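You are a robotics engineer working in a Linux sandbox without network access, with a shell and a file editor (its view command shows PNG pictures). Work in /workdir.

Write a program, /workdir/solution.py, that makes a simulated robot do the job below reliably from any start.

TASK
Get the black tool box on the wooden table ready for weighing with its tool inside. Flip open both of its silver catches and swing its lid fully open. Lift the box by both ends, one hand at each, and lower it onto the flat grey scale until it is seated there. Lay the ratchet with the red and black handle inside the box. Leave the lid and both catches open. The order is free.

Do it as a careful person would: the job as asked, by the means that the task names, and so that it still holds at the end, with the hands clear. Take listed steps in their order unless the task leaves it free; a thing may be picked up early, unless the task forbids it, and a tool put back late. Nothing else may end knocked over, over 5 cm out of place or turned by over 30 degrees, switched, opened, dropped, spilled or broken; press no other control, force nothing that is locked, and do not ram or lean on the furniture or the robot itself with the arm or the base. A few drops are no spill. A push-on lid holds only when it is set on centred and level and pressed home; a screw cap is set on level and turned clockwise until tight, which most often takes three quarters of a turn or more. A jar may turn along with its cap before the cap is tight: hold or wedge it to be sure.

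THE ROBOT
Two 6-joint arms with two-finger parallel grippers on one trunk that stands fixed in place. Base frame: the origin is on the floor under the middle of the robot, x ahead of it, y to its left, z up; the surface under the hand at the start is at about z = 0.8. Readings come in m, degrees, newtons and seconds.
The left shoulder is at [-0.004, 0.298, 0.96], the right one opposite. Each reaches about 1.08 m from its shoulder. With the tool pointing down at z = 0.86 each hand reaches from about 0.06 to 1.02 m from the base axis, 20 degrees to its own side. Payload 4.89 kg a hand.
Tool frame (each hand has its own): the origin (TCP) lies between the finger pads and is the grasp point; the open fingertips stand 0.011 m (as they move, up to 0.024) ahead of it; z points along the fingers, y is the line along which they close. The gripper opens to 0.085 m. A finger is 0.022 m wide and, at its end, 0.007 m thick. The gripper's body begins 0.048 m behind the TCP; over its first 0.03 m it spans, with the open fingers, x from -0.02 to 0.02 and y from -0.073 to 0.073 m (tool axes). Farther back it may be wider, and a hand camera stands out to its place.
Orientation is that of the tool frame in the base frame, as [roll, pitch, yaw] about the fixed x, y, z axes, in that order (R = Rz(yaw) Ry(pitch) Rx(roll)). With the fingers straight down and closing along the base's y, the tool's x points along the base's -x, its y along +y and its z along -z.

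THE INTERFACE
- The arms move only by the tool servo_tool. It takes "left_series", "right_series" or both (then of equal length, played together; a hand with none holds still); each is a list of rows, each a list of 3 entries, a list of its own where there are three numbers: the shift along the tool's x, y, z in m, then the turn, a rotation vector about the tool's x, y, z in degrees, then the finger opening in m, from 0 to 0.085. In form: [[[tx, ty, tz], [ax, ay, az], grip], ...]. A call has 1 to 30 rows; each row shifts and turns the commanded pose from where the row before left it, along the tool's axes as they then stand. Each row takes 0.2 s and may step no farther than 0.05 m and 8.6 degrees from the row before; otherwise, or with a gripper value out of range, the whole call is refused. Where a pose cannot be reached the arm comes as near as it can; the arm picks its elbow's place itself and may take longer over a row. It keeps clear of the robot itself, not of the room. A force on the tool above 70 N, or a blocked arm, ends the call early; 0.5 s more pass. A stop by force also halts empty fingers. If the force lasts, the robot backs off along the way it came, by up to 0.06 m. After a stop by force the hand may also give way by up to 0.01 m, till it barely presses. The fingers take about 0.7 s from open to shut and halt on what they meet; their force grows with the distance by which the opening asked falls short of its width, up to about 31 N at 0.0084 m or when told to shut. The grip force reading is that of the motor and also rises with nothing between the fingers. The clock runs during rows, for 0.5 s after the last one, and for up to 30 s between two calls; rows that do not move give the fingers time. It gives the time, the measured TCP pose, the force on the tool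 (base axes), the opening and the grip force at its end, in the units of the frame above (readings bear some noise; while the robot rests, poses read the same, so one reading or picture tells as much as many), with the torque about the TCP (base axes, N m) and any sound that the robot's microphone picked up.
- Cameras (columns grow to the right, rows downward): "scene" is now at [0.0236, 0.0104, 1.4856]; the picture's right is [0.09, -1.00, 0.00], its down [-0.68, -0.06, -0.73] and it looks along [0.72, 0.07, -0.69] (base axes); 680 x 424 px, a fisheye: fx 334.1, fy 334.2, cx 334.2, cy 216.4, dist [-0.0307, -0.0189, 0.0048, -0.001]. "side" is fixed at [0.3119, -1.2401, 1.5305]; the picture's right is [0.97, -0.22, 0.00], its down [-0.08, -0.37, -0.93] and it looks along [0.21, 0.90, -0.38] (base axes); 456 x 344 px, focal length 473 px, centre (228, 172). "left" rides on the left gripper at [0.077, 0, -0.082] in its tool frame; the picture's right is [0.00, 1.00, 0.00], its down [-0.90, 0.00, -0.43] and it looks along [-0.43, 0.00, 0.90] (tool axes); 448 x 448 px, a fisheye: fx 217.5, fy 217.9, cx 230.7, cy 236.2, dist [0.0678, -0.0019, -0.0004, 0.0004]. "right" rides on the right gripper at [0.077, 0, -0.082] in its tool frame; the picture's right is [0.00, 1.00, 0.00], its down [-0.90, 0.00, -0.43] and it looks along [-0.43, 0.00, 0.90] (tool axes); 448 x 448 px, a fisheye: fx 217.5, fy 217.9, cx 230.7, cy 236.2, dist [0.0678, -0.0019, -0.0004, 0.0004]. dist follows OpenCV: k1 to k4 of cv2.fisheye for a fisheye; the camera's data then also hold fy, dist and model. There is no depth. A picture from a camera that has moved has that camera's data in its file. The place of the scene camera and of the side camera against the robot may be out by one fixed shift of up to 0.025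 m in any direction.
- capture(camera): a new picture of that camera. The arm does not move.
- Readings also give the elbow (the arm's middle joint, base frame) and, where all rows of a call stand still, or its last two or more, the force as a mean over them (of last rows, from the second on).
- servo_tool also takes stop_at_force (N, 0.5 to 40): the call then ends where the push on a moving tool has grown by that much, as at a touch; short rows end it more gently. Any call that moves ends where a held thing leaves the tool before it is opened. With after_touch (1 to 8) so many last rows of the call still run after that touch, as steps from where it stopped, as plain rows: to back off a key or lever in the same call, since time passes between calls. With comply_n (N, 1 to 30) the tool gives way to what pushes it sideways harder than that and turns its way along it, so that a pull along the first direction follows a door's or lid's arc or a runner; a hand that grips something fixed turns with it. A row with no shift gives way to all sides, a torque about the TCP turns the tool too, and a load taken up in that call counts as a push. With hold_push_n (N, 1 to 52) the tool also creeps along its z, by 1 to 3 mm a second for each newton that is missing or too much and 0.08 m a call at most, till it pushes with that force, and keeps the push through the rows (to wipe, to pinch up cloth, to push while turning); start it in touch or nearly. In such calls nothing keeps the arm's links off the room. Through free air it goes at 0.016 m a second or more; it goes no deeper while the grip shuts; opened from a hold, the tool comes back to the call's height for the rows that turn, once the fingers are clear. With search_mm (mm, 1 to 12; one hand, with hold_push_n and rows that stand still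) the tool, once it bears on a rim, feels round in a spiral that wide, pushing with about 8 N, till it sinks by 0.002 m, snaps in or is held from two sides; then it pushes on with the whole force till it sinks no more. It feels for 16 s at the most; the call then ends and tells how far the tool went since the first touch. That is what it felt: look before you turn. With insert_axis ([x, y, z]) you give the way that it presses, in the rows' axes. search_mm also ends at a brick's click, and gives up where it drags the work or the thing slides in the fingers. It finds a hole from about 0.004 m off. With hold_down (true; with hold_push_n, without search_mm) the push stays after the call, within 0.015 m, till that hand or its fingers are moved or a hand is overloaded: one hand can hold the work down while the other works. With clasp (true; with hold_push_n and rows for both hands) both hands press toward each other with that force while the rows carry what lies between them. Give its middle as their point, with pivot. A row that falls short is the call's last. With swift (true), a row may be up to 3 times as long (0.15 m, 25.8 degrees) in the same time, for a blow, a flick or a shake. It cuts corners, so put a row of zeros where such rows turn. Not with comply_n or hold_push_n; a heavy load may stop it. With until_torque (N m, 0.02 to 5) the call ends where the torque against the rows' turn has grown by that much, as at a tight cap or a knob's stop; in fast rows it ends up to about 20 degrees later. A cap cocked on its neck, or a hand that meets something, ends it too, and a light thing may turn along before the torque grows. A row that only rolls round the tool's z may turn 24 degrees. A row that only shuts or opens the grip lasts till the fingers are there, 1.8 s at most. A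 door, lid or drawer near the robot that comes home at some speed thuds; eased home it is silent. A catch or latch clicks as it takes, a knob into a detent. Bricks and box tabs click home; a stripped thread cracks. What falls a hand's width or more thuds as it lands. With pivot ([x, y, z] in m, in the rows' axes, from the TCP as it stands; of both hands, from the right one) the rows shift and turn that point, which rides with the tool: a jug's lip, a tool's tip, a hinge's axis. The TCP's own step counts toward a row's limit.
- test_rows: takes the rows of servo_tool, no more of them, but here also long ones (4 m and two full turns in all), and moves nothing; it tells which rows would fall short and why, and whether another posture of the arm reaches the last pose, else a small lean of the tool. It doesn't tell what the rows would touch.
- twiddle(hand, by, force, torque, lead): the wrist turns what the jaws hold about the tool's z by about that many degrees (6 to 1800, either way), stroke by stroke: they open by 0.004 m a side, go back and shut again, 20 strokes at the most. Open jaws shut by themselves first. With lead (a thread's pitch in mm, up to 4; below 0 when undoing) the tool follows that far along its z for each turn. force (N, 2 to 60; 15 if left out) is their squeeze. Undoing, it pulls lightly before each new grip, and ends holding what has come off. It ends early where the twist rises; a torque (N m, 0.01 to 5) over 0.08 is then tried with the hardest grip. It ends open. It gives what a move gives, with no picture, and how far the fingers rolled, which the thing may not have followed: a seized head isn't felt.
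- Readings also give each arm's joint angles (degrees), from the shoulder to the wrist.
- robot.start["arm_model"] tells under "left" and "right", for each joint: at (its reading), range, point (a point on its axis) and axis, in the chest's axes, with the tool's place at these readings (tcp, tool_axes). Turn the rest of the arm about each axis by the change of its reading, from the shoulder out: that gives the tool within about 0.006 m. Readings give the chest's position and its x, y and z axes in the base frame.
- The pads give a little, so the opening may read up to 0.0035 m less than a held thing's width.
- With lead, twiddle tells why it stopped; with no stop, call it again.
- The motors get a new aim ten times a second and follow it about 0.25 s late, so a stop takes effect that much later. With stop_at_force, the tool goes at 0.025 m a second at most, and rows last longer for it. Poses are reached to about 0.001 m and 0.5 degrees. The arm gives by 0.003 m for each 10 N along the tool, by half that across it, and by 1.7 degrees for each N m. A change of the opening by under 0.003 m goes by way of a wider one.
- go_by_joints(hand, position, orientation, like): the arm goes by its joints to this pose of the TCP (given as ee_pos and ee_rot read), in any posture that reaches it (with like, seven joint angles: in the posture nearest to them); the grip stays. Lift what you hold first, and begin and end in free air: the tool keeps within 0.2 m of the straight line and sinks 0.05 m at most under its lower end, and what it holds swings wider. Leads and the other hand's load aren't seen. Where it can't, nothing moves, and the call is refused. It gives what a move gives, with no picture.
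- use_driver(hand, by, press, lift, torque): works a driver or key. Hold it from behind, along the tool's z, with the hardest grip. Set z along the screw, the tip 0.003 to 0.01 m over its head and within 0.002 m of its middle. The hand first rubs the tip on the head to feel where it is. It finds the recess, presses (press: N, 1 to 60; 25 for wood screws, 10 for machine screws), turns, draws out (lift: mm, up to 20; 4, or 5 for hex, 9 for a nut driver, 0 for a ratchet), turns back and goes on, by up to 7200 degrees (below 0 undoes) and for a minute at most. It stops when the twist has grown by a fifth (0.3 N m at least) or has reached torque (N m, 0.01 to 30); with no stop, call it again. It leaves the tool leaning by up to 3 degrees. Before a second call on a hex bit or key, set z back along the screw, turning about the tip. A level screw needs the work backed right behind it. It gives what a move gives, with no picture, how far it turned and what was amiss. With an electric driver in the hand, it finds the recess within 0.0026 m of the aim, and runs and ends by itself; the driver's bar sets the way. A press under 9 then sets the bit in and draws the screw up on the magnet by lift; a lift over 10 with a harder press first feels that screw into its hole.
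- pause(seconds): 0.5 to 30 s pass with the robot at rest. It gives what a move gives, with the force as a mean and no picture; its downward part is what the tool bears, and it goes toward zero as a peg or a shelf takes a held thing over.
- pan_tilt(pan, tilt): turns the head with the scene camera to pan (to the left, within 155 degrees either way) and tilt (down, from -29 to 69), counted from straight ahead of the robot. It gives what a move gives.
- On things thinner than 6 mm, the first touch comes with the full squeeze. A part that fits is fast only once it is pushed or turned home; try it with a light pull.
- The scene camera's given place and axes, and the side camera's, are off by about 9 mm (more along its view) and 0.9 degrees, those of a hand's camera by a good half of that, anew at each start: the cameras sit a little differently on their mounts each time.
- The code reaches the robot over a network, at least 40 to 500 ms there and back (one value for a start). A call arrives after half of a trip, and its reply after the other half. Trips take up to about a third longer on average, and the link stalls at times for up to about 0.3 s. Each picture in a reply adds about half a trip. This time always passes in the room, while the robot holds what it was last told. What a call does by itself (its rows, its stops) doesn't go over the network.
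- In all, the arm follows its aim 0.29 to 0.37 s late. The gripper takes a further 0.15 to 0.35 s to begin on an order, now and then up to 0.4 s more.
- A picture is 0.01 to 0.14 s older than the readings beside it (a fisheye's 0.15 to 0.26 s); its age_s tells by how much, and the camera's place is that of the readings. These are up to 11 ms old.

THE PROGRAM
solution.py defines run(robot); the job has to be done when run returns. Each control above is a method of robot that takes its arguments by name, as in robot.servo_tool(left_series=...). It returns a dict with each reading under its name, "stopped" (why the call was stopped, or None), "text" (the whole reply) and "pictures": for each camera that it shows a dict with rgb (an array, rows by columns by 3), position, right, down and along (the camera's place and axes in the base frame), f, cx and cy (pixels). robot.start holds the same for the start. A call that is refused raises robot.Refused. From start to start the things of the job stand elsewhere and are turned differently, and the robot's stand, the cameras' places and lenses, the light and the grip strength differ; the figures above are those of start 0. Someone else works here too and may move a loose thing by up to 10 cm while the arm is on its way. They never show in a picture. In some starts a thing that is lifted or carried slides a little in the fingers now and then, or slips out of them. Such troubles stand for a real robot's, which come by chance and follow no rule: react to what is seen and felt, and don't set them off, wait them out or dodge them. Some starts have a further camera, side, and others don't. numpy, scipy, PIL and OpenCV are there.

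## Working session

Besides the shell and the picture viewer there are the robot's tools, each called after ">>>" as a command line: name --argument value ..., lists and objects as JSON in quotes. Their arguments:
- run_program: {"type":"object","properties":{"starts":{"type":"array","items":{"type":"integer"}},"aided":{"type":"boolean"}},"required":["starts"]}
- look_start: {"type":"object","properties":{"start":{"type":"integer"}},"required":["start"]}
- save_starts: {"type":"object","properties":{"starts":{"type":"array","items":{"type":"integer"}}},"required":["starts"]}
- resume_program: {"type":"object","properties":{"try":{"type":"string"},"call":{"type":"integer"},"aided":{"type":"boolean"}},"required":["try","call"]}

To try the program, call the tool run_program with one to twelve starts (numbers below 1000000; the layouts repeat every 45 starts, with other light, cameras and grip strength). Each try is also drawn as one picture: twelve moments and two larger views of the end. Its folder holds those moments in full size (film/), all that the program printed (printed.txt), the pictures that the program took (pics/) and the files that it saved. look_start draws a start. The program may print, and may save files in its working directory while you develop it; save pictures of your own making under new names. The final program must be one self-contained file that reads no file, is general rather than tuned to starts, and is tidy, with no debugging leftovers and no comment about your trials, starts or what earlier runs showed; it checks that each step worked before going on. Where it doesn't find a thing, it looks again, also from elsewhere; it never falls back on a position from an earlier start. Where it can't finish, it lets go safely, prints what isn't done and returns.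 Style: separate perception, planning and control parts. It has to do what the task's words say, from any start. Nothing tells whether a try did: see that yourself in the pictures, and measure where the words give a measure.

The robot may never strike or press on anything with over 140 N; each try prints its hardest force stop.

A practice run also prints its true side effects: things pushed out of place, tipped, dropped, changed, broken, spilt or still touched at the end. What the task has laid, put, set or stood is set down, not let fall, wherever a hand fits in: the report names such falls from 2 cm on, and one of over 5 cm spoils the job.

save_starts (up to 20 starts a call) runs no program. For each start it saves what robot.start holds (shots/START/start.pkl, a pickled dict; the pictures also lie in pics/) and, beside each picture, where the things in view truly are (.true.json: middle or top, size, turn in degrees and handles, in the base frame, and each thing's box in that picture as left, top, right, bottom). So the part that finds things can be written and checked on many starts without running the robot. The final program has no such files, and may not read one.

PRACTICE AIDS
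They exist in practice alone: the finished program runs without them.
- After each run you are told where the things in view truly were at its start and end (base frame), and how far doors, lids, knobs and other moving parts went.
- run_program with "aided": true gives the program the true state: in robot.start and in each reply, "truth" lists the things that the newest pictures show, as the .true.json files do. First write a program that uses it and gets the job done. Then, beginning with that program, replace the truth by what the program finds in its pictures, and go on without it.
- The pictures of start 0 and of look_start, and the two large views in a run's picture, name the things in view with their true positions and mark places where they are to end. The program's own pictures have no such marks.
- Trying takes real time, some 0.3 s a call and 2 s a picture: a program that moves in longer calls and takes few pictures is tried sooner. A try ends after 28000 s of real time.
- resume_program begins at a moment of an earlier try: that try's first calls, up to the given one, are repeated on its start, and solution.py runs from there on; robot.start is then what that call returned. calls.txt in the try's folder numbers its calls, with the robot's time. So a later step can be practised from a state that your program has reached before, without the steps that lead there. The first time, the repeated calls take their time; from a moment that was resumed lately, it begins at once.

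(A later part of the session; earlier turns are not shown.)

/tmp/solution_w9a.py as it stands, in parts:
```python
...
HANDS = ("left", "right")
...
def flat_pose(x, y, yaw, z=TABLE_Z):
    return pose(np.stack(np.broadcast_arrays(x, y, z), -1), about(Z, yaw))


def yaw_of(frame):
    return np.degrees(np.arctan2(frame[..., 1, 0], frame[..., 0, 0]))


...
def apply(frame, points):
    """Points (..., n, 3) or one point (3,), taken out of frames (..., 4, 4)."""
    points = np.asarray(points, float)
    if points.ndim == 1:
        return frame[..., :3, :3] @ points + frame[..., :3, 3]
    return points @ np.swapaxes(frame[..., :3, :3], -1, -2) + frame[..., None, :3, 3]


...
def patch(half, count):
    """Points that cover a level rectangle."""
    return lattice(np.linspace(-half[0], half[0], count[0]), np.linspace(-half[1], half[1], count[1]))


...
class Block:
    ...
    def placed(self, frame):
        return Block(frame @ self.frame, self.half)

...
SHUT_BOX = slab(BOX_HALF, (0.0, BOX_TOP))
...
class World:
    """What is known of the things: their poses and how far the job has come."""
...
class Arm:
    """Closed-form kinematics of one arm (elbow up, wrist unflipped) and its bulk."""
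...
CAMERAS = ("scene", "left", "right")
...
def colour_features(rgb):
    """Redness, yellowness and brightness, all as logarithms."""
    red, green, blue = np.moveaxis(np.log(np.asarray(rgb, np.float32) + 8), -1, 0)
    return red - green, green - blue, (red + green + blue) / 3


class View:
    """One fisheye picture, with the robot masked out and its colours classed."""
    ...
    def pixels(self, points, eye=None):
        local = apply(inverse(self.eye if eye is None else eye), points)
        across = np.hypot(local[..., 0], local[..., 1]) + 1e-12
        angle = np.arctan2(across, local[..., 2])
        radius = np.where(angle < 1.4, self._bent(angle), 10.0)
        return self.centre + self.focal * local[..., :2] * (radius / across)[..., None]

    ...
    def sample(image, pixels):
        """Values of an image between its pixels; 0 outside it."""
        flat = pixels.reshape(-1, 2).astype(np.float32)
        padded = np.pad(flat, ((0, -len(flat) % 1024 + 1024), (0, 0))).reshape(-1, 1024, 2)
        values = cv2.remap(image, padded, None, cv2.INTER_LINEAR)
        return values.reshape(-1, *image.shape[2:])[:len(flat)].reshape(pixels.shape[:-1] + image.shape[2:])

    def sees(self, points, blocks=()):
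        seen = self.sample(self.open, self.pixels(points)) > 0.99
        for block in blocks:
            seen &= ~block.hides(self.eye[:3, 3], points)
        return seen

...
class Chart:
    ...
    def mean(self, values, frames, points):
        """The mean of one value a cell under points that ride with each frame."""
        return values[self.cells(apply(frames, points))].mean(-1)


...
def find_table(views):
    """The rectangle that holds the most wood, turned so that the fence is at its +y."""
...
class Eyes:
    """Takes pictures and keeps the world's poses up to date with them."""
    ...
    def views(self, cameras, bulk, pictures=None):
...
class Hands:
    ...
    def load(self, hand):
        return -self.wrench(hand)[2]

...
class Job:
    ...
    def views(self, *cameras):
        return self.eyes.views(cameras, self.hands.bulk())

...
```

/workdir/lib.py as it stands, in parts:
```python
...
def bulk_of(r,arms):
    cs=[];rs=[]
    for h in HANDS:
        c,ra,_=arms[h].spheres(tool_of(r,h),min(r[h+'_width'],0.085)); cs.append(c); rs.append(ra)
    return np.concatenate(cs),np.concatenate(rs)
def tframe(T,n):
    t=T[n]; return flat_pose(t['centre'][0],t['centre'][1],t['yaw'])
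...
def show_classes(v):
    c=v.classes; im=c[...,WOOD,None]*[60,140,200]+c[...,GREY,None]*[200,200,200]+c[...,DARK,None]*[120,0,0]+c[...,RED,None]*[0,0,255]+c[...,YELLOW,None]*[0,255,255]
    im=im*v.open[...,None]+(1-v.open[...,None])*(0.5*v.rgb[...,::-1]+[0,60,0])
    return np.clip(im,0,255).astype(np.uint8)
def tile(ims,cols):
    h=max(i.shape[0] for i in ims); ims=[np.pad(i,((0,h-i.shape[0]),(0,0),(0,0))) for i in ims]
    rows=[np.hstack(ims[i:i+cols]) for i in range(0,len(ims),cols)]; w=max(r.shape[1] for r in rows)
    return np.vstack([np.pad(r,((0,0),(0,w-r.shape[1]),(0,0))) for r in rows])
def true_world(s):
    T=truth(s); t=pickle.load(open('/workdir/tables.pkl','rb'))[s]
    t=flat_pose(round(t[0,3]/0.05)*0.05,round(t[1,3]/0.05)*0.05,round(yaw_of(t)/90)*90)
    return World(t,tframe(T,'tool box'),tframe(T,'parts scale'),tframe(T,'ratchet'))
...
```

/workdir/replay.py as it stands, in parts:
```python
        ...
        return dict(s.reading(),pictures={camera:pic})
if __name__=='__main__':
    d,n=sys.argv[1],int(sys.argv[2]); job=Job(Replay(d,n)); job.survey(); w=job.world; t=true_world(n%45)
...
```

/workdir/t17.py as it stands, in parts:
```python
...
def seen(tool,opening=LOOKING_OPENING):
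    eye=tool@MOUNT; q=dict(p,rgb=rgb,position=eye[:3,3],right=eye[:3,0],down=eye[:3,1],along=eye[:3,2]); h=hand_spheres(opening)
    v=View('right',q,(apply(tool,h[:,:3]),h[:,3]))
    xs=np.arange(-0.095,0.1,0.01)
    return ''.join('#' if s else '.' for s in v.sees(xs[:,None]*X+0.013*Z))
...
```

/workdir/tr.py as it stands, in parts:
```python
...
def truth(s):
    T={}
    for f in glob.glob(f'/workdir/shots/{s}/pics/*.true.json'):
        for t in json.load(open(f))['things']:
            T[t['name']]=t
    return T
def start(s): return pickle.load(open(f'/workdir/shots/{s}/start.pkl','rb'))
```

View /tmp/a.png

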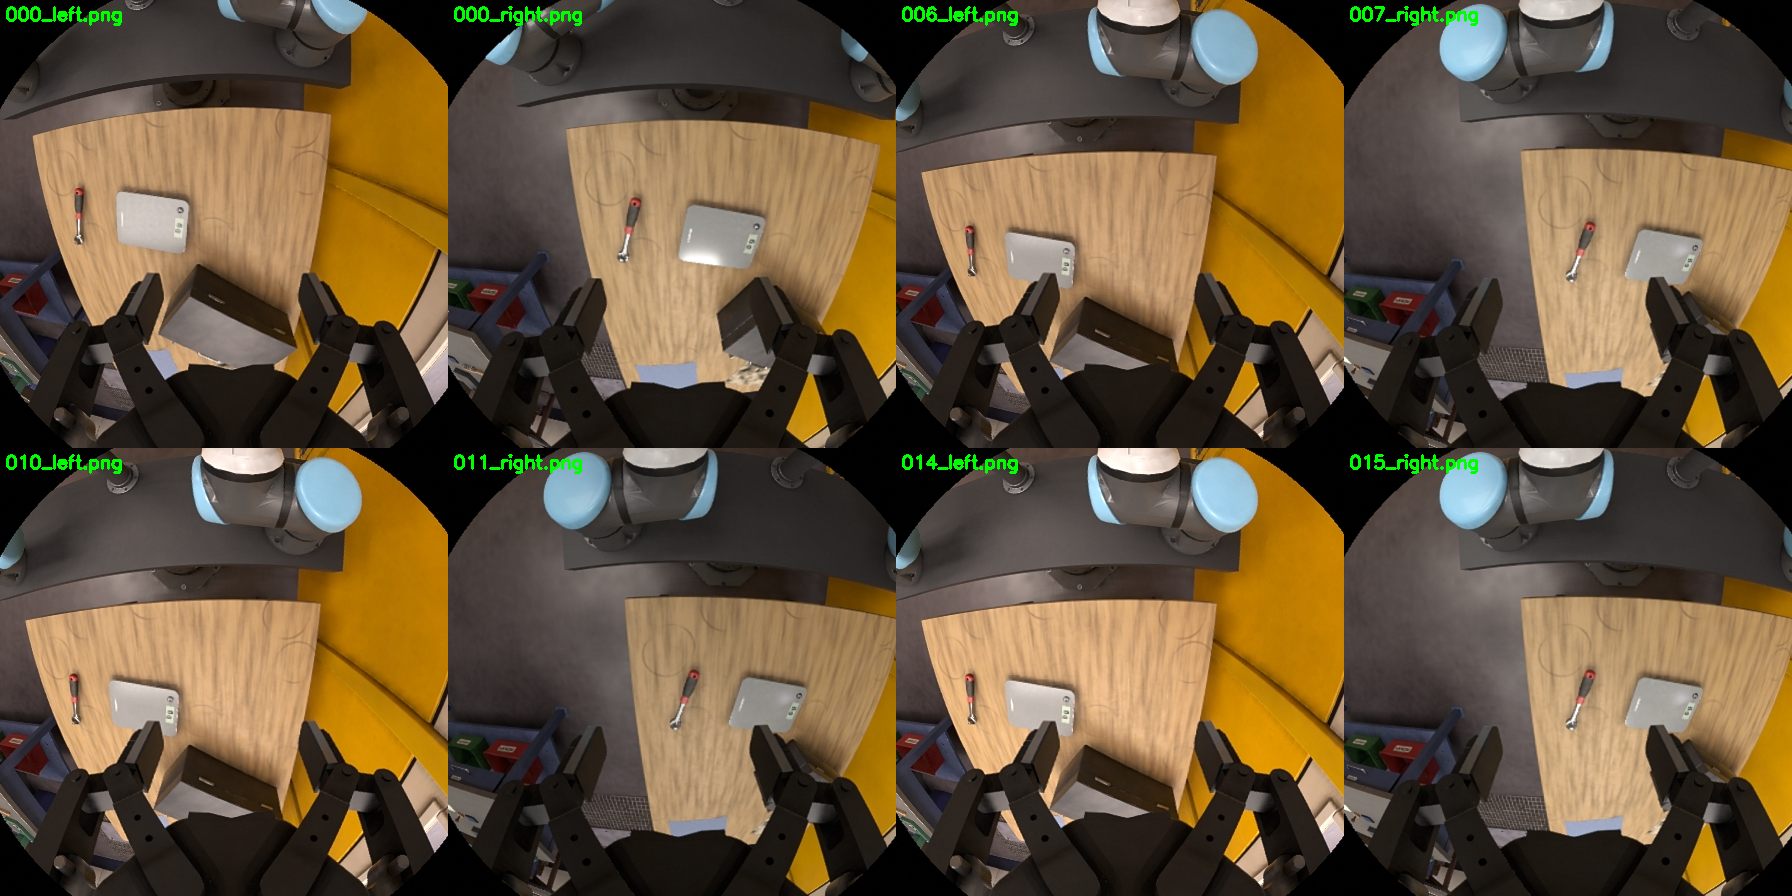

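```bash
cd /workdir && cat tr.py; head -20 runs/035_start134/calls.txt; sed -n 1,60p t2.py; ls shots | wc -l; ls shots | tr '\n' ' '
```

```text
import json,glob,pickle
def truth(s):
    T={}
    for f in glob.glob(f'/workdir/shots/{s}/pics/*.true.json'):
        for t in json.load(open(f))['things']:
            T[t['name']]=t
    return T
def start(s): return pickle.load(open(f'/workdir/shots/{s}/start.pkl','rb'))
1 3.8 s servo_tool
2 6.5 s servo_tool
3 8.0 s pan_tilt
4 8.3 s capture
5 8.9 s capture
6 9.5 s capture
7 12.2 s pan_tilt
8 12.5 s capture
9 13.1 s capture
10 13.6 s capture
11 16.8 s pan_tilt
12 17.1 s capture
13 17.6 s capture
14 18.1 s capture
15 21.0 s pan_tilt
16 21.4 s capture
17 21.9 s capture
18 22.4 s capture
19 25.1 s pan_tilt
20 25.4 s capture
from lib import *
_fr=find_ratchet
def find_ratchet(*a):
    global RR
    r=_fr(*a); RR=r[0]; return r
exec('',globals())
import lib; lib.find_ratchet=find_ratchet
for s in (list(map(int,sys.argv[1:])) or range(60)):
    t0=time.time()
    r=start(s); T=truth(s); arms={h:Arm(h,r) for h in HANDS}; b=bulk_of(r,arms)
    w=World(); E=Eyes(None,w); views=E.views(CAMERAS,b,r['pictures'])
    ok=E.search_table(views) and E.search_box(views)
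    if not ok: print(s,'fail'); continue
    E.search_scale(views); E.search_ratchet(views)
    print('%2d'%s,'T %.3f %.3f %5.1f'%(*w.table[:2,3],yaw_of(w.table)),'| B',err(w.box,tframe(T,'tool box'),180),'| S',err(w.scale,tframe(T,'parts scale')),'| R %.2f'%RR,err(w.ratchet,tframe(T,'ratchet')),'%.1fs'%(time.time()-t0),flush=True)
61
0 1 10 107 11 12 13 14 15 16 17 18 19 2 20 21 22 23 24 25 26 27 28 29 3 30 31 32 33 34 35 36 37 38 39 4 40 41 42 43 44 45 46 47 48 49 5 50 51 52 53 54 55 56 57 58 59 6 7 8 9 
```

>>> save_starts --starts '[134]'

```text
shots/134: start.pkl, pics/000_scene.true.json, pics/000_right.true.json, pics/000_left.true.json, pics/000_side.true.json
```

View /workdir/runs/035_start134/pics/000_scene.png

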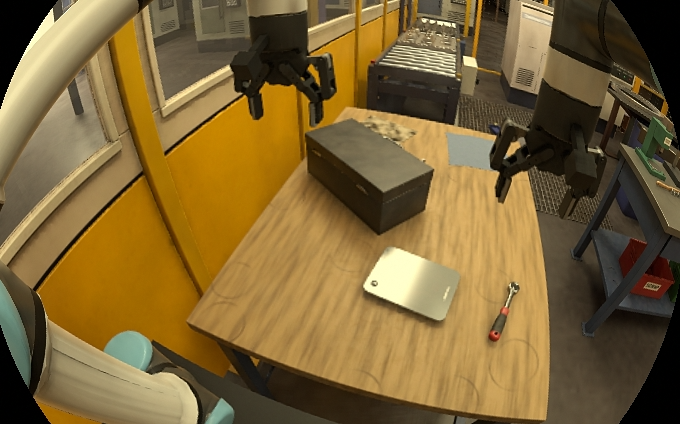

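```bash
cd /workdir && python3 t2.py 134 44 && cat > t29.py <<'E'
from lib import *
ims=[]
for s in map(int,sys.argv[1:]):
    r=start(s); T=truth(s); arms={h:Arm(h,r) for h in HANDS}; b=bulk_of(r,arms)
    w=World(); E=Eyes(None,w); views=E.views(CAMERAS,b,r['pictures'])
    for v in views: print(v.camera,v.wood); ims.append(show_classes(v))
    t=find_table(views); print(None if t is None else (t[:2,3],yaw_of(t)))
cv2.imwrite('/tmp/a.png',tile(ims,3))
E
python3 t29.py 134 44
```

```text
134 fail
44 T 0.908 0.054   0.0 | B   6.8   3.6  -0.3 | S   6.3   2.8  -1.9 | R 0.64   5.9   3.2   0.4 2.9s
scene [0.1146 0.2753 4.5839]
left [0.234  0.3224 5.0094]
right [0.1872 0.2931 5.014 ]
(array([ 0.7047, -0.0485]), np.float64(89.99999999999999))
scene [0.2201 0.2662 5.139 ]
left [0.3296 0.3609 5.0739]
right [0.2524 0.3225 5.1185]
(array([0.9375, 0.0485]), np.float64(0.6000000000000001))
```

View /tmp/a.png

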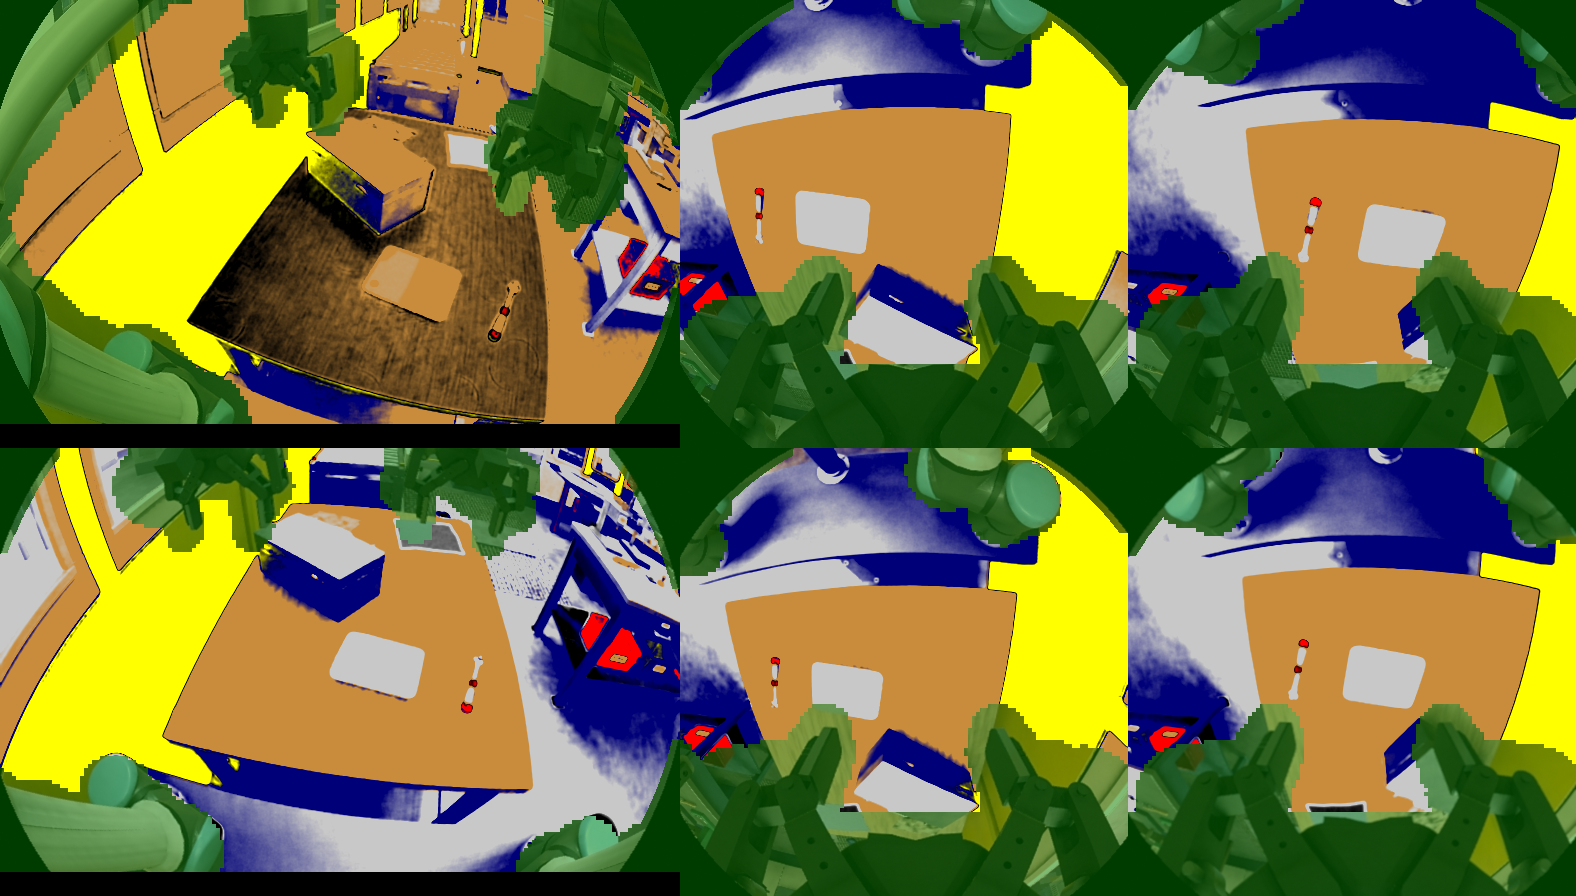

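>>> save_starts --starts '[1000,1001,1002,1003,1004,1005,1006,1007,1008,1009,1010,1011,1012,1013,1014,1015,1016,1017,1018,1019]'

```text
shots/1000: start.pkl, pics/000_scene.true.json, pics/000_right.true.json, pics/000_left.true.json, pics/000_side.true.json
shots/1001: start.pkl, pics/000_scene.true.json, pics/000_right.true.json, pics/000_left.true.json, pics/000_side.true.json
shots/1002: start.pkl, pics/000_scene.true.json, pics/000_right.true.json, pics/000_left.true.json, pics/000_side.true.json
shots/1003: start.pkl, pics/000_scene.true.json, pics/000_right.true.json, pics/000_left.true.json, pics/000_side.true.json
shots/1004: start.pkl, pics/000_scene.true.json, pics/000_right.true.json, pics/000_left.true.json, pics/000_side.true.json
shots/1005: start.pkl, pics/000_scene.true.json, pics/000_right.true.json, pics/000_left.true.json, pics/000_side.true.json
shots/1006: start.pkl, pics/000_scene.true.json, pics/000_right.true.json, pics/000_left.true.json, pics/000_side.true.json
shots/1007: start.pkl, pics/000_scene.true.json, pics/000_right.true.json, pics/000_left.true.json, pics/000_side.true.json
shots/1008: start.pkl, pics/000_scene.true.json, pics/000_right.true.json, pics/000_left.true.json, pics/000_side.true.json
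shots/1009: start.pkl, pics/000_scene.true.json, pics/000_right.true.json, pics/000_left.true.json, pics/000_side.true.json
shots/1010: start.pkl, pics/000_scene.true.json, pics/000_right.true.json, pics/000_left.true.json, pics/000_side.true.json
shots/1011: start.pkl, pics/000_scene.true.json, pics/000_right.true.json, pics/000_left.true.json, pics/000_side.true.json
shots/1012: start.pkl, pics/000_scene.true.json, pics/000_right.true.json, pics/000_left.true.json, pics/000_side.true.json
shots/1013: start.pkl, pics/000_scene.true.json, pics/000_right.true.json, pics/000_left.true.json, pics/000_side.true.json
shots/1014: start.pkl, pics/000_scene.true.json, pics/000_right.true.json, pics/000_left.true.json, pics/000_side.true.json
shots/1015: start.pkl, pics/000_scene.true.json, pics/000_right.true.json, pics/000_left.true.json, pics/000_side.true.json
shots/1016: start.pkl, pics/000_scene.true.json, pics/000_right.true.json, pics/000_left.true.json, pics/000_side.true.json
shots/1017: start.pkl, pics/000_scene.true.json, pics/000_right.true.json, pics/000_left.true.json, pics/000_side.true.json
shots/1018: start.pkl, pics/000_scene.true.json, pics/000_right.true.json, pics/000_left.true.json, pics/000_side.true.json
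shots/1019: start.pkl, pics/000_scene.true.json, pics/000_right.true.json, pics/000_left.true.json, pics/000_side.true.json
```

>>> save_starts --starts '[1020,1021,1022,1023,1024,1025,1026,1027,1028,1029,1030,1031,1032,1033,1034,1035,1036,1037,1038,1039]'

```text
shots/1020: start.pkl, pics/000_scene.true.json, pics/000_right.true.json, pics/000_left.true.json, pics/000_side.true.json
shots/1021: start.pkl, pics/000_scene.true.json, pics/000_right.true.json, pics/000_left.true.json, pics/000_side.true.json
shots/1022: start.pkl, pics/000_scene.true.json, pics/000_right.true.json, pics/000_left.true.json, pics/000_side.true.json
shots/1023: start.pkl, pics/000_scene.true.json, pics/000_right.true.json, pics/000_left.true.json, pics/000_side.true.json
shots/1024: start.pkl, pics/000_scene.true.json, pics/000_right.true.json, pics/000_left.true.json, pics/000_side.true.json
shots/1025: start.pkl, pics/000_scene.true.json, pics/000_right.true.json, pics/000_left.true.json, pics/000_side.true.json
shots/1026: start.pkl, pics/000_scene.true.json, pics/000_right.true.json, pics/000_left.true.json, pics/000_side.true.json
shots/1027: start.pkl, pics/000_scene.true.json, pics/000_right.true.json, pics/000_left.true.json, pics/000_side.true.json
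shots/1028: start.pkl, pics/000_scene.true.json, pics/000_right.true.json, pics/000_left.true.json, pics/000_side.true.json
shots/1029: start.pkl, pics/000_scene.true.json, pics/000_right.true.json, pics/000_left.true.json, pics/000_side.true.json
shots/1030: start.pkl, pics/000_scene.true.json, pics/000_right.true.json, pics/000_left.true.json, pics/000_side.true.json
shots/1031: start.pkl, pics/000_scene.true.json, pics/000_right.true.json, pics/000_left.true.json, pics/000_side.true.json
shots/1032: start.pkl, pics/000_scene.true.json, pics/000_right.true.json, pics/000_left.true.json, pics/000_side.true.json
shots/1033: start.pkl, pics/000_scene.true.json, pics/000_right.true.json, pics/000_left.true.json, pics/000_side.true.json
shots/1034: start.pkl, pics/000_scene.true.json, pics/000_right.true.json, pics/000_left.true.json, pics/000_side.true.json
shots/1035: start.pkl, pics/000_scene.true.json, pics/000_right.true.json, pics/000_left.true.json, pics/000_side.true.json
shots/1036: start.pkl, pics/000_scene.true.json, pics/000_right.true.json, pics/000_left.true.json, pics/000_side.true.json
shots/1037: start.pkl, pics/000_scene.true.json, pics/000_right.true.json, pics/000_left.true.json, pics/000_side.true.json
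shots/1038: start.pkl, pics/000_scene.true.json, pics/000_right.true.json, pics/000_left.true.json, pics/000_side.true.json
shots/1039: start.pkl, pics/000_scene.true.json, pics/000_right.true.json, pics/000_left.true.json, pics/000_side.true.json
```

>>> save_starts --starts '[1040,1041,1042,1043,1044,1045,1046,1047,1048,1049,1050,1051,1052,1053,1054,1055,1056,1057,1058,1059]'

```text
shots/1040: start.pkl, pics/000_scene.true.json, pics/000_right.true.json, pics/000_left.true.json, pics/000_side.true.json
shots/1041: start.pkl, pics/000_scene.true.json, pics/000_right.true.json, pics/000_left.true.json, pics/000_side.true.json
shots/1042: start.pkl, pics/000_scene.true.json, pics/000_right.true.json, pics/000_left.true.json, pics/000_side.true.json
shots/1043: start.pkl, pics/000_scene.true.json, pics/000_right.true.json, pics/000_left.true.json, pics/000_side.true.json
shots/1044: start.pkl, pics/000_scene.true.json, pics/000_right.true.json, pics/000_left.true.json, pics/000_side.true.json
shots/1045: start.pkl, pics/000_scene.true.json, pics/000_right.true.json, pics/000_left.true.json, pics/000_side.true.json
shots/1046: start.pkl, pics/000_scene.true.json, pics/000_right.true.json, pics/000_left.true.json, pics/000_side.true.json
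shots/1047: start.pkl, pics/000_scene.true.json, pics/000_right.true.json, pics/000_left.true.json, pics/000_side.true.json
shots/1048: start.pkl, pics/000_scene.true.json, pics/000_right.true.json, pics/000_left.true.json, pics/000_side.true.json
shots/1049: start.pkl, pics/000_scene.true.json, pics/000_right.true.json, pics/000_left.true.json, pics/000_side.true.json
shots/1050: start.pkl, pics/000_scene.true.json, pics/000_right.true.json, pics/000_left.true.json, pics/000_side.true.json
shots/1051: start.pkl, pics/000_scene.true.json, pics/000_right.true.json, pics/000_left.true.json, pics/000_side.true.json
shots/1052: start.pkl, pics/000_scene.true.json, pics/000_right.true.json, pics/000_left.true.json, pics/000_side.true.json
shots/1053: start.pkl, pics/000_scene.true.json, pics/000_right.true.json, pics/000_left.true.json, pics/000_side.true.json
shots/1054: start.pkl, pics/000_scene.true.json, pics/000_right.true.json, pics/000_left.true.json, pics/000_side.true.json
shots/1055: start.pkl, pics/000_scene.true.json, pics/000_right.true.json, pics/000_left.true.json, pics/000_side.true.json
shots/1056: start.pkl, pics/000_scene.true.json, pics/000_right.true.json, pics/000_left.true.json, pics/000_side.true.json
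shots/1057: start.pkl, pics/000_scene.true.json, pics/000_right.true.json, pics/000_left.true.json, pics/000_side.true.json
shots/1058: start.pkl, pics/000_scene.true.json, pics/000_right.true.json, pics/000_left.true.json, pics/000_side.true.json
shots/1059: start.pkl, pics/000_scene.true.json, pics/000_right.true.json, pics/000_left.true.json, pics/000_side.true.json
```

>>> save_starts --starts '[1060,1061,1062,1063,1064,1065,1066,1067,1068,1069,1070,1071,1072,1073,1074,1075,1076,1077,1078,1079]'

```text
shots/1060: start.pkl, pics/000_scene.true.json, pics/000_right.true.json, pics/000_left.true.json, pics/000_side.true.json
shots/1061: start.pkl, pics/000_scene.true.json, pics/000_right.true.json, pics/000_left.true.json, pics/000_side.true.json
shots/1062: start.pkl, pics/000_scene.true.json, pics/000_right.true.json, pics/000_left.true.json, pics/000_side.true.json
shots/1063: start.pkl, pics/000_scene.true.json, pics/000_right.true.json, pics/000_left.true.json, pics/000_side.true.json
shots/1064: start.pkl, pics/000_scene.true.json, pics/000_right.true.json, pics/000_left.true.json, pics/000_side.true.json
shots/1065: start.pkl, pics/000_scene.true.json, pics/000_right.true.json, pics/000_left.true.json, pics/000_side.true.json
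shots/1066: start.pkl, pics/000_scene.true.json, pics/000_right.true.json, pics/000_left.true.json, pics/000_side.true.json
shots/1067: start.pkl, pics/000_scene.true.json, pics/000_right.true.json, pics/000_left.true.json, pics/000_side.true.json
shots/1068: start.pkl, pics/000_scene.true.json, pics/000_right.true.json, pics/000_left.true.json, pics/000_side.true.json
shots/1069: start.pkl, pics/000_scene.true.json, pics/000_right.true.json, pics/000_left.true.json, pics/000_side.true.json
shots/1070: start.pkl, pics/000_scene.true.json, pics/000_right.true.json, pics/000_left.true.json, pics/000_side.true.json
shots/1071: start.pkl, pics/000_scene.true.json, pics/000_right.true.json, pics/000_left.true.json, pics/000_side.true.json
shots/1072: start.pkl, pics/000_scene.true.json, pics/000_right.true.json, pics/000_left.true.json, pics/000_side.true.json
shots/1073: start.pkl, pics/000_scene.true.json, pics/000_right.true.json, pics/000_left.true.json, pics/000_side.true.json
shots/1074: start.pkl, pics/000_scene.true.json, pics/000_right.true.json, pics/000_left.true.json, pics/000_side.true.json
shots/1075: start.pkl, pics/000_scene.true.json, pics/000_right.true.json, pics/000_left.true.json, pics/000_side.true.json
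shots/1076: start.pkl, pics/000_scene.true.json, pics/000_right.true.json, pics/000_left.true.json, pics/000_side.true.json
shots/1077: start.pkl, pics/000_scene.true.json, pics/000_right.true.json, pics/000_left.true.json, pics/000_side.true.json
shots/1078: start.pkl, pics/000_scene.true.json, pics/000_right.true.json, pics/000_left.true.json, pics/000_side.true.json
shots/1079: start.pkl, pics/000_scene.true.json, pics/000_right.true.json, pics/000_left.true.json, pics/000_side.true.json
```

>>> save_starts --starts '[1080,1081,1082,1083,1084,1085,1086,1087,1088,1089,1090,1091,1092,1093,1094,1095,1096,1097,1098,1099]'

```text
shots/1080: start.pkl, pics/000_scene.true.json, pics/000_right.true.json, pics/000_left.true.json, pics/000_side.true.json
shots/1081: start.pkl, pics/000_scene.true.json, pics/000_right.true.json, pics/000_left.true.json, pics/000_side.true.json
shots/1082: start.pkl, pics/000_scene.true.json, pics/000_right.true.json, pics/000_left.true.json, pics/000_side.true.json
shots/1083: start.pkl, pics/000_scene.true.json, pics/000_right.true.json, pics/000_left.true.json, pics/000_side.true.json
shots/1084: start.pkl, pics/000_scene.true.json, pics/000_right.true.json, pics/000_left.true.json, pics/000_side.true.json
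shots/1085: start.pkl, pics/000_scene.true.json, pics/000_right.true.json, pics/000_left.true.json, pics/000_side.true.json
shots/1086: start.pkl, pics/000_scene.true.json, pics/000_right.true.json, pics/000_left.true.json, pics/000_side.true.json
shots/1087: start.pkl, pics/000_scene.true.json, pics/000_right.true.json, pics/000_left.true.json, pics/000_side.true.json
shots/1088: start.pkl, pics/000_scene.true.json, pics/000_right.true.json, pics/000_left.true.json, pics/000_side.true.json
shots/1089: start.pkl, pics/000_scene.true.json, pics/000_right.true.json, pics/000_left.true.json, pics/000_side.true.json
shots/1090: start.pkl, pics/000_scene.true.json, pics/000_right.true.json, pics/000_left.true.json, pics/000_side.true.json
shots/1091: start.pkl, pics/000_scene.true.json, pics/000_right.true.json, pics/000_left.true.json, pics/000_side.true.json
shots/1092: start.pkl, pics/000_scene.true.json, pics/000_right.true.json, pics/000_left.true.json, pics/000_side.true.json
shots/1093: start.pkl, pics/000_scene.true.json, pics/000_right.true.json, pics/000_left.true.json, pics/000_side.true.json
shots/1094: start.pkl, pics/000_scene.true.json, pics/000_right.true.json, pics/000_left.true.json, pics/000_side.true.json
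shots/1095: start.pkl, pics/000_scene.true.json, pics/000_right.true.json, pics/000_left.true.json, pics/000_side.true.json
shots/1096: start.pkl, pics/000_scene.true.json, pics/000_right.true.json, pics/000_left.true.json, pics/000_side.true.json
shots/1097: start.pkl, pics/000_scene.true.json, pics/000_right.true.json, pics/000_left.true.json, pics/000_side.true.json
shots/1098: start.pkl, pics/000_scene.true.json, pics/000_right.true.json, pics/000_left.true.json, pics/000_side.true.json
shots/1099: start.pkl, pics/000_scene.true.json, pics/000_right.true.json, pics/000_left.true.json, pics/000_side.true.json
```

>>> save_starts --starts '[1100,1101,1102,1103,1104,1105,1106,1107,1108,1109,1110,1111,1112,1113,1114,1115,1116,1117,1118,1119]'

```text
shots/1100: start.pkl, pics/000_scene.true.json, pics/000_right.true.json, pics/000_left.true.json, pics/000_side.true.json
shots/1101: start.pkl, pics/000_scene.true.json, pics/000_right.true.json, pics/000_left.true.json, pics/000_side.true.json
shots/1102: start.pkl, pics/000_scene.true.json, pics/000_right.true.json, pics/000_left.true.json, pics/000_side.true.json
shots/1103: start.pkl, pics/000_scene.true.json, pics/000_right.true.json, pics/000_left.true.json, pics/000_side.true.json
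shots/1104: start.pkl, pics/000_scene.true.json, pics/000_right.true.json, pics/000_left.true.json, pics/000_side.true.json
shots/1105: start.pkl, pics/000_scene.true.json, pics/000_right.true.json, pics/000_left.true.json, pics/000_side.true.json
shots/1106: start.pkl, pics/000_scene.true.json, pics/000_right.true.json, pics/000_left.true.json, pics/000_side.true.json
shots/1107: start.pkl, pics/000_scene.true.json, pics/000_right.true.json, pics/000_left.true.json, pics/000_side.true.json
shots/1108: start.pkl, pics/000_scene.true.json, pics/000_right.true.json, pics/000_left.true.json, pics/000_side.true.json
shots/1109: start.pkl, pics/000_scene.true.json, pics/000_right.true.json, pics/000_left.true.json, pics/000_side.true.json
shots/1110: start.pkl, pics/000_scene.true.json, pics/000_right.true.json, pics/000_left.true.json, pics/000_side.true.json
shots/1111: start.pkl, pics/000_scene.true.json, pics/000_right.true.json, pics/000_left.true.json, pics/000_side.true.json
shots/1112: start.pkl, pics/000_scene.true.json, pics/000_right.true.json, pics/000_left.true.json, pics/000_side.true.json
shots/1113: start.pkl, pics/000_scene.true.json, pics/000_right.true.json, pics/000_left.true.json, pics/000_side.true.json
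shots/1114: start.pkl, pics/000_scene.true.json, pics/000_right.true.json, pics/000_left.true.json, pics/000_side.true.json
shots/1115: start.pkl, pics/000_scene.true.json, pics/000_right.true.json, pics/000_left.true.json, pics/000_side.true.json
shots/1116: start.pkl, pics/000_scene.true.json, pics/000_right.true.json, pics/000_left.true.json, pics/000_side.true.json
shots/1117: start.pkl, pics/000_scene.true.json, pics/000_right.true.json, pics/000_left.true.json, pics/000_side.true.json
shots/1118: start.pkl, pics/000_scene.true.json, pics/000_right.true.json, pics/000_left.true.json, pics/000_side.true.json
shots/1119: start.pkl, pics/000_scene.true.json, pics/000_right.true.json, pics/000_left.true.json, pics/000_side.true.json
```

>>> save_starts --starts '[1120,1121,1122,1123,1124,1125,1126,1127,1128,1129,1130,1131,1132,1133,1134,1135,1136,1137,1138,1139]'

```text
shots/1120: start.pkl, pics/000_scene.true.json, pics/000_right.true.json, pics/000_left.true.json, pics/000_side.true.json
shots/1121: start.pkl, pics/000_scene.true.json, pics/000_right.true.json, pics/000_left.true.json, pics/000_side.true.json
shots/1122: start.pkl, pics/000_scene.true.json, pics/000_right.true.json, pics/000_left.true.json, pics/000_side.true.json
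shots/1123: start.pkl, pics/000_scene.true.json, pics/000_right.true.json, pics/000_left.true.json, pics/000_side.true.json
shots/1124: start.pkl, pics/000_scene.true.json, pics/000_right.true.json, pics/000_left.true.json, pics/000_side.true.json
shots/1125: start.pkl, pics/000_scene.true.json, pics/000_right.true.json, pics/000_left.true.json, pics/000_side.true.json
shots/1126: start.pkl, pics/000_scene.true.json, pics/000_right.true.json, pics/000_left.true.json, pics/000_side.true.json
shots/1127: start.pkl, pics/000_scene.true.json, pics/000_right.true.json, pics/000_left.true.json, pics/000_side.true.json
shots/1128: start.pkl, pics/000_scene.true.json, pics/000_right.true.json, pics/000_left.true.json, pics/000_side.true.json
shots/1129: start.pkl, pics/000_scene.true.json, pics/000_right.true.json, pics/000_left.true.json, pics/000_side.true.json
shots/1130: start.pkl, pics/000_scene.true.json, pics/000_right.true.json, pics/000_left.true.json, pics/000_side.true.json
shots/1131: start.pkl, pics/000_scene.true.json, pics/000_right.true.json, pics/000_left.true.json, pics/000_side.true.json
shots/1132: start.pkl, pics/000_scene.true.json, pics/000_right.true.json, pics/000_left.true.json, pics/000_side.true.json
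shots/1133: start.pkl, pics/000_scene.true.json, pics/000_right.true.json, pics/000_left.true.json, pics/000_side.true.json
shots/1134: start.pkl, pics/000_scene.true.json, pics/000_right.true.json, pics/000_left.true.json, pics/000_side.true.json
shots/1135: start.pkl, pics/000_scene.true.json, pics/000_right.true.json, pics/000_left.true.json, pics/000_side.true.json
shots/1136: start.pkl, pics/000_scene.true.json, pics/000_right.true.json, pics/000_left.true.json, pics/000_side.true.json
shots/1137: start.pkl, pics/000_scene.true.json, pics/000_right.true.json, pics/000_left.true.json, pics/000_side.true.json
shots/1138: start.pkl, pics/000_scene.true.json, pics/000_right.true.json, pics/000_left.true.json, pics/000_side.true.json
shots/1139: start.pkl, pics/000_scene.true.json, pics/000_right.true.json, pics/000_left.true.json, pics/000_side.true.json
```

```bash
cd /workdir && nproc && cat > t30.py <<'E'
# true wood colour (by geometry) per camera and start, against the estimate
from lib import *
import os
from multiprocessing import Pool
def table_of(s):
    t=pickle.load(open('/workdir/tables.pkl','rb'))[s%45]
    return flat_pose(round(t[0,3]/0.05)*0.05,round(t[1,3]/0.05)*0.05,round(yaw_of(t)/90)*90)
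def one(s):
    r=start(s); T=truth(s); arms={h:Arm(h,r) for h in HANDS}; b=bulk_of(r,arms); out=[]
    for c in CAMERAS:
        v=View(c,r['pictures'][c],b)
        pts=apply(table_of(s),patch((0.6,0.4),(80,60))); seen=v.sees(pts,[SHUT_BOX.placed(tframe(T,'tool box'))] if 'tool box' in T else [])
        f=np.stack(colour_features(v.sample(v.rgb,v.pixels(pts[seen]))),-1)
        sc=apply(tframe(T,'parts scale'),patch((0.06,0.08),(8,8))+0.018*Z); ss=v.sees(sc,[SHUT_BOX.placed(tframe(T,'tool box'))])
        g=np.median(np.stack(colour_features(v.sample(v.rgb,v.pixels(sc[ss]))),-1),0) if ss.sum()>10 else np.full(3,np.nan)
        out.append([*np.median(f,0),*v.wood,seen.mean(),*g])
    return s,np.array(out)
if __name__=='__main__':
    S=sorted(int(d) for d in os.listdir('shots'))
    with Pool(4) as p: R=dict(p.map(one,S))
    pickle.dump(R,open('/tmp/woods.pkl','wb'))
    A=np.array([R[s] for s in S])
    for k,c in enumerate(CAMERAS):
        print(c); 
        for j,n in enumerate(('red','yel','bri')): print('  ',n,np.percentile(A[:,k,j],[0,1,5,50,95,99,100]).round(3),' scale-wood',np.nanpercentile(A[:,k,7+j]-A[:,k,j],[0,1,5,50,95,99,100]).round(2))
    for s in S:
        d=np.abs(R[s][:,:3]-R[s][:,3:6])
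        if (d>[0.05,0.05,0.2]).any(): print(s,R[s][:,:7].round(2).tolist())
E
OMP_NUM_THREADS=1 python3 t30.py
```

```text
2
scene
   red [0.003 0.099 0.129 0.188 0.252 0.271 0.299]  scale-wood [-0.24 -0.22 -0.19 -0.17 -0.15 -0.12 -0.  ]
   yel [0.165 0.184 0.202 0.27  0.349 0.372 0.537]  scale-wood [-0.33 -0.32 -0.3  -0.25 -0.22 -0.2  -0.17]
   bri [4.596 4.816 4.888 5.056 5.232 5.277 5.493]  scale-wood [-0.17 -0.11 -0.08  0.06  0.45  0.53  0.55]
left
   red [0.114 0.118 0.147 0.197 0.249 0.298 0.328]  scale-wood [-0.2  -0.2  -0.19 -0.18 -0.16 -0.16 -0.16]
   yel [0.167 0.208 0.228 0.295 0.344 0.383 0.388]  scale-wood [-0.33 -0.32 -0.3  -0.27 -0.25 -0.23 -0.22]
   bri [4.746 4.765 4.875 5.035 5.244 5.293 5.328]  scale-wood [-0.05 -0.04 -0.01  0.08  0.25  0.31  0.34]
right
   red [0.066 0.089 0.137 0.19  0.242 0.259 0.286]  scale-wood [-0.2  -0.2  -0.19 -0.17 -0.16 -0.13 -0.04]
   yel [0.181 0.192 0.223 0.293 0.35  0.381 0.416]  scale-wood [-0.31 -0.31 -0.3  -0.26 -0.24 -0.23 -0.21]
   bri [4.725 4.749 4.852 5.029 5.224 5.311 5.395]  scale-wood [-0.14 -0.09 -0.07  0.02  0.12  0.15  0.18]
17 [[0.28, 0.32, 4.99, 0.2, 0.15, 5.22, 0.56], [0.21, 0.32, 5.05, 0.22, 0.33, 5.0, 0.3], [0.2, 0.32, 5.07, 0.21, 0.33, 5.05, 0.24]]
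134 [[0.22, 0.54, 5.01, 0.11, 0.28, 4.58, 0.7], [0.23, 0.32, 5.03, 0.23, 0.32, 5.01, 0.42], [0.19, 0.29, 5.03, 0.19, 0.29, 5.01, 0.51]]
1007 [[0.15, 0.3, 4.85, 0.08, 0.14, 5.01, 0.52], [0.2, 0.33, 4.91, 0.21, 0.35, 4.87, 0.24], [0.17, 0.34, 4.78, 0.17, 0.35, 4.76, 0.25]]
1008 [[0.26, 0.36, 4.6, 0.16, 0.17, 4.79, 0.41], [0.18, 0.29, 5.0, 0.18, 0.3, 5.0, 0.48], [0.18, 0.26, 5.08, 0.2, 0.29, 5.07, 0.44]]
1052 [[0.23, 0.37, 4.86, 0.15, 0.2, 4.97, 0.49], [0.26, 0.39, 4.75, 0.26, 0.4, 4.71, 0.26], [0.23, 0.38, 4.98, 0.23, 0.38, 4.97, 0.35]]
1071 [[0.24, 0.36, 5.14, 0.24, 0.37, 5.14, 0.63], [0.23, 0.29, 5.14, 0.24, 0.13, 4.31, 0.46], [0.19, 0.27, 4.99, 0.2, 0.29, 5.06, 0.71]]
1104 [[0.13, 0.24, 5.26, 0.14, 0.25, 5.26, 0.62], [0.15, 0.26, 5.24, 0.15, 0.27, 5.22, 0.46], [0.13, 0.28, 5.39, 0.19, 0.31, 5.32, 0.51]]
1133 [[0.23, 0.36, 5.07, 0.24, 0.41, 5.02, 0.52], [0.16, 0.36, 5.07, 0.17, 0.37, 5.01, 0.28], [0.26, 0.4, 5.11, 0.17, 0.13, 4.59, 0.21]]
```

```bash
cd /workdir && cat > t31.py <<'E'
from lib import *
R=pickle.load(open('/tmp/woods.pkl','rb'))
low=min(R,key=lambda s:R[s][0,0]); print(low)
ims=[]
for s,c in ((17,'scene'),(134,'scene'),(1007,'scene'),(1008,'scene'),(1052,'scene'),(low,'scene'),(1071,'left'),(1133,'right')):
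    r=start(s); arms={h:Arm(h,r) for h in HANDS}; v=View(c,r['pictures'][c],bulk_of(r,arms))
    red,yel,bri=colour_features(cv2.GaussianBlur(v.rgb,(0,0),0.7)); m=(v.open>0)&(bri>4.2)
    H=np.histogram2d(yel[m],red[m],(50,30),[(-0.2,0.8),(-0.1,0.5)])[0]; H=cv2.blur(H,(3,3)); H=np.sqrt(H/H.max())
    H=cv2.applyColorMap(cv2.resize((H[::-1]*255).astype(np.uint8),(150,250),interpolation=cv2.INTER_NEAREST),cv2.COLORMAP_JET)
    t=R[s][CAMERAS.index(c)]; cv2.circle(H,(int((t[0]+.1)*250),int((0.8-t[1])*250)),4,(255,255,255),1)
    im=v.rgb[...,::-1].astype(np.uint8); im=cv2.resize(im,(400,250)); cv2.putText(im,str(s),(5,20),0,0.7,(0,255,0),2); ims.append(np.hstack([im,H]))
cv2.imwrite('/tmp/a.png',tile(ims,3))
E
python3 t31.py; sed -n '/^def records/,$p' lib.py; ls runs/*/views.pkl | wc -l
```

```text
1125
def records(d):
    f=open(d+'/views.pkl','rb'); recs=[]
    while True:
        try: recs.append(pickle.load(f))
        except EOFError: return recs
def rec_views(d,rec):
    out=[]; tr=Tracker(); tr.state=rec['state']; tr.covariance=rec['cov']
    for cam,stated in rec['cams']:
        cands=[p for p in sorted(glob.glob(d+'/pics/*_%s.json'%cam)) if np.allclose(json.load(open(p))['position'],stated[:3,3],atol=1e-6) and np.allclose(json.load(open(p))['along'],stated[:3,2],atol=2e-3)]
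        if cam=='scene':
            allp=sorted(glob.glob(d+'/pics/*_scene.json')); k=sum(1 for r in records(d) if r['n']<rec['n'] and any(c=='scene' for c,_ in r['cams'])); cands=[allp[k]]
        v=view_of(cands[0][:-5],wood=rec['woods'][cam],bulk=rec['bulk']); v.eye=tr.eye(v); v.path=cands[0][:-5]; out.append(v)
    return out,tr
94
```

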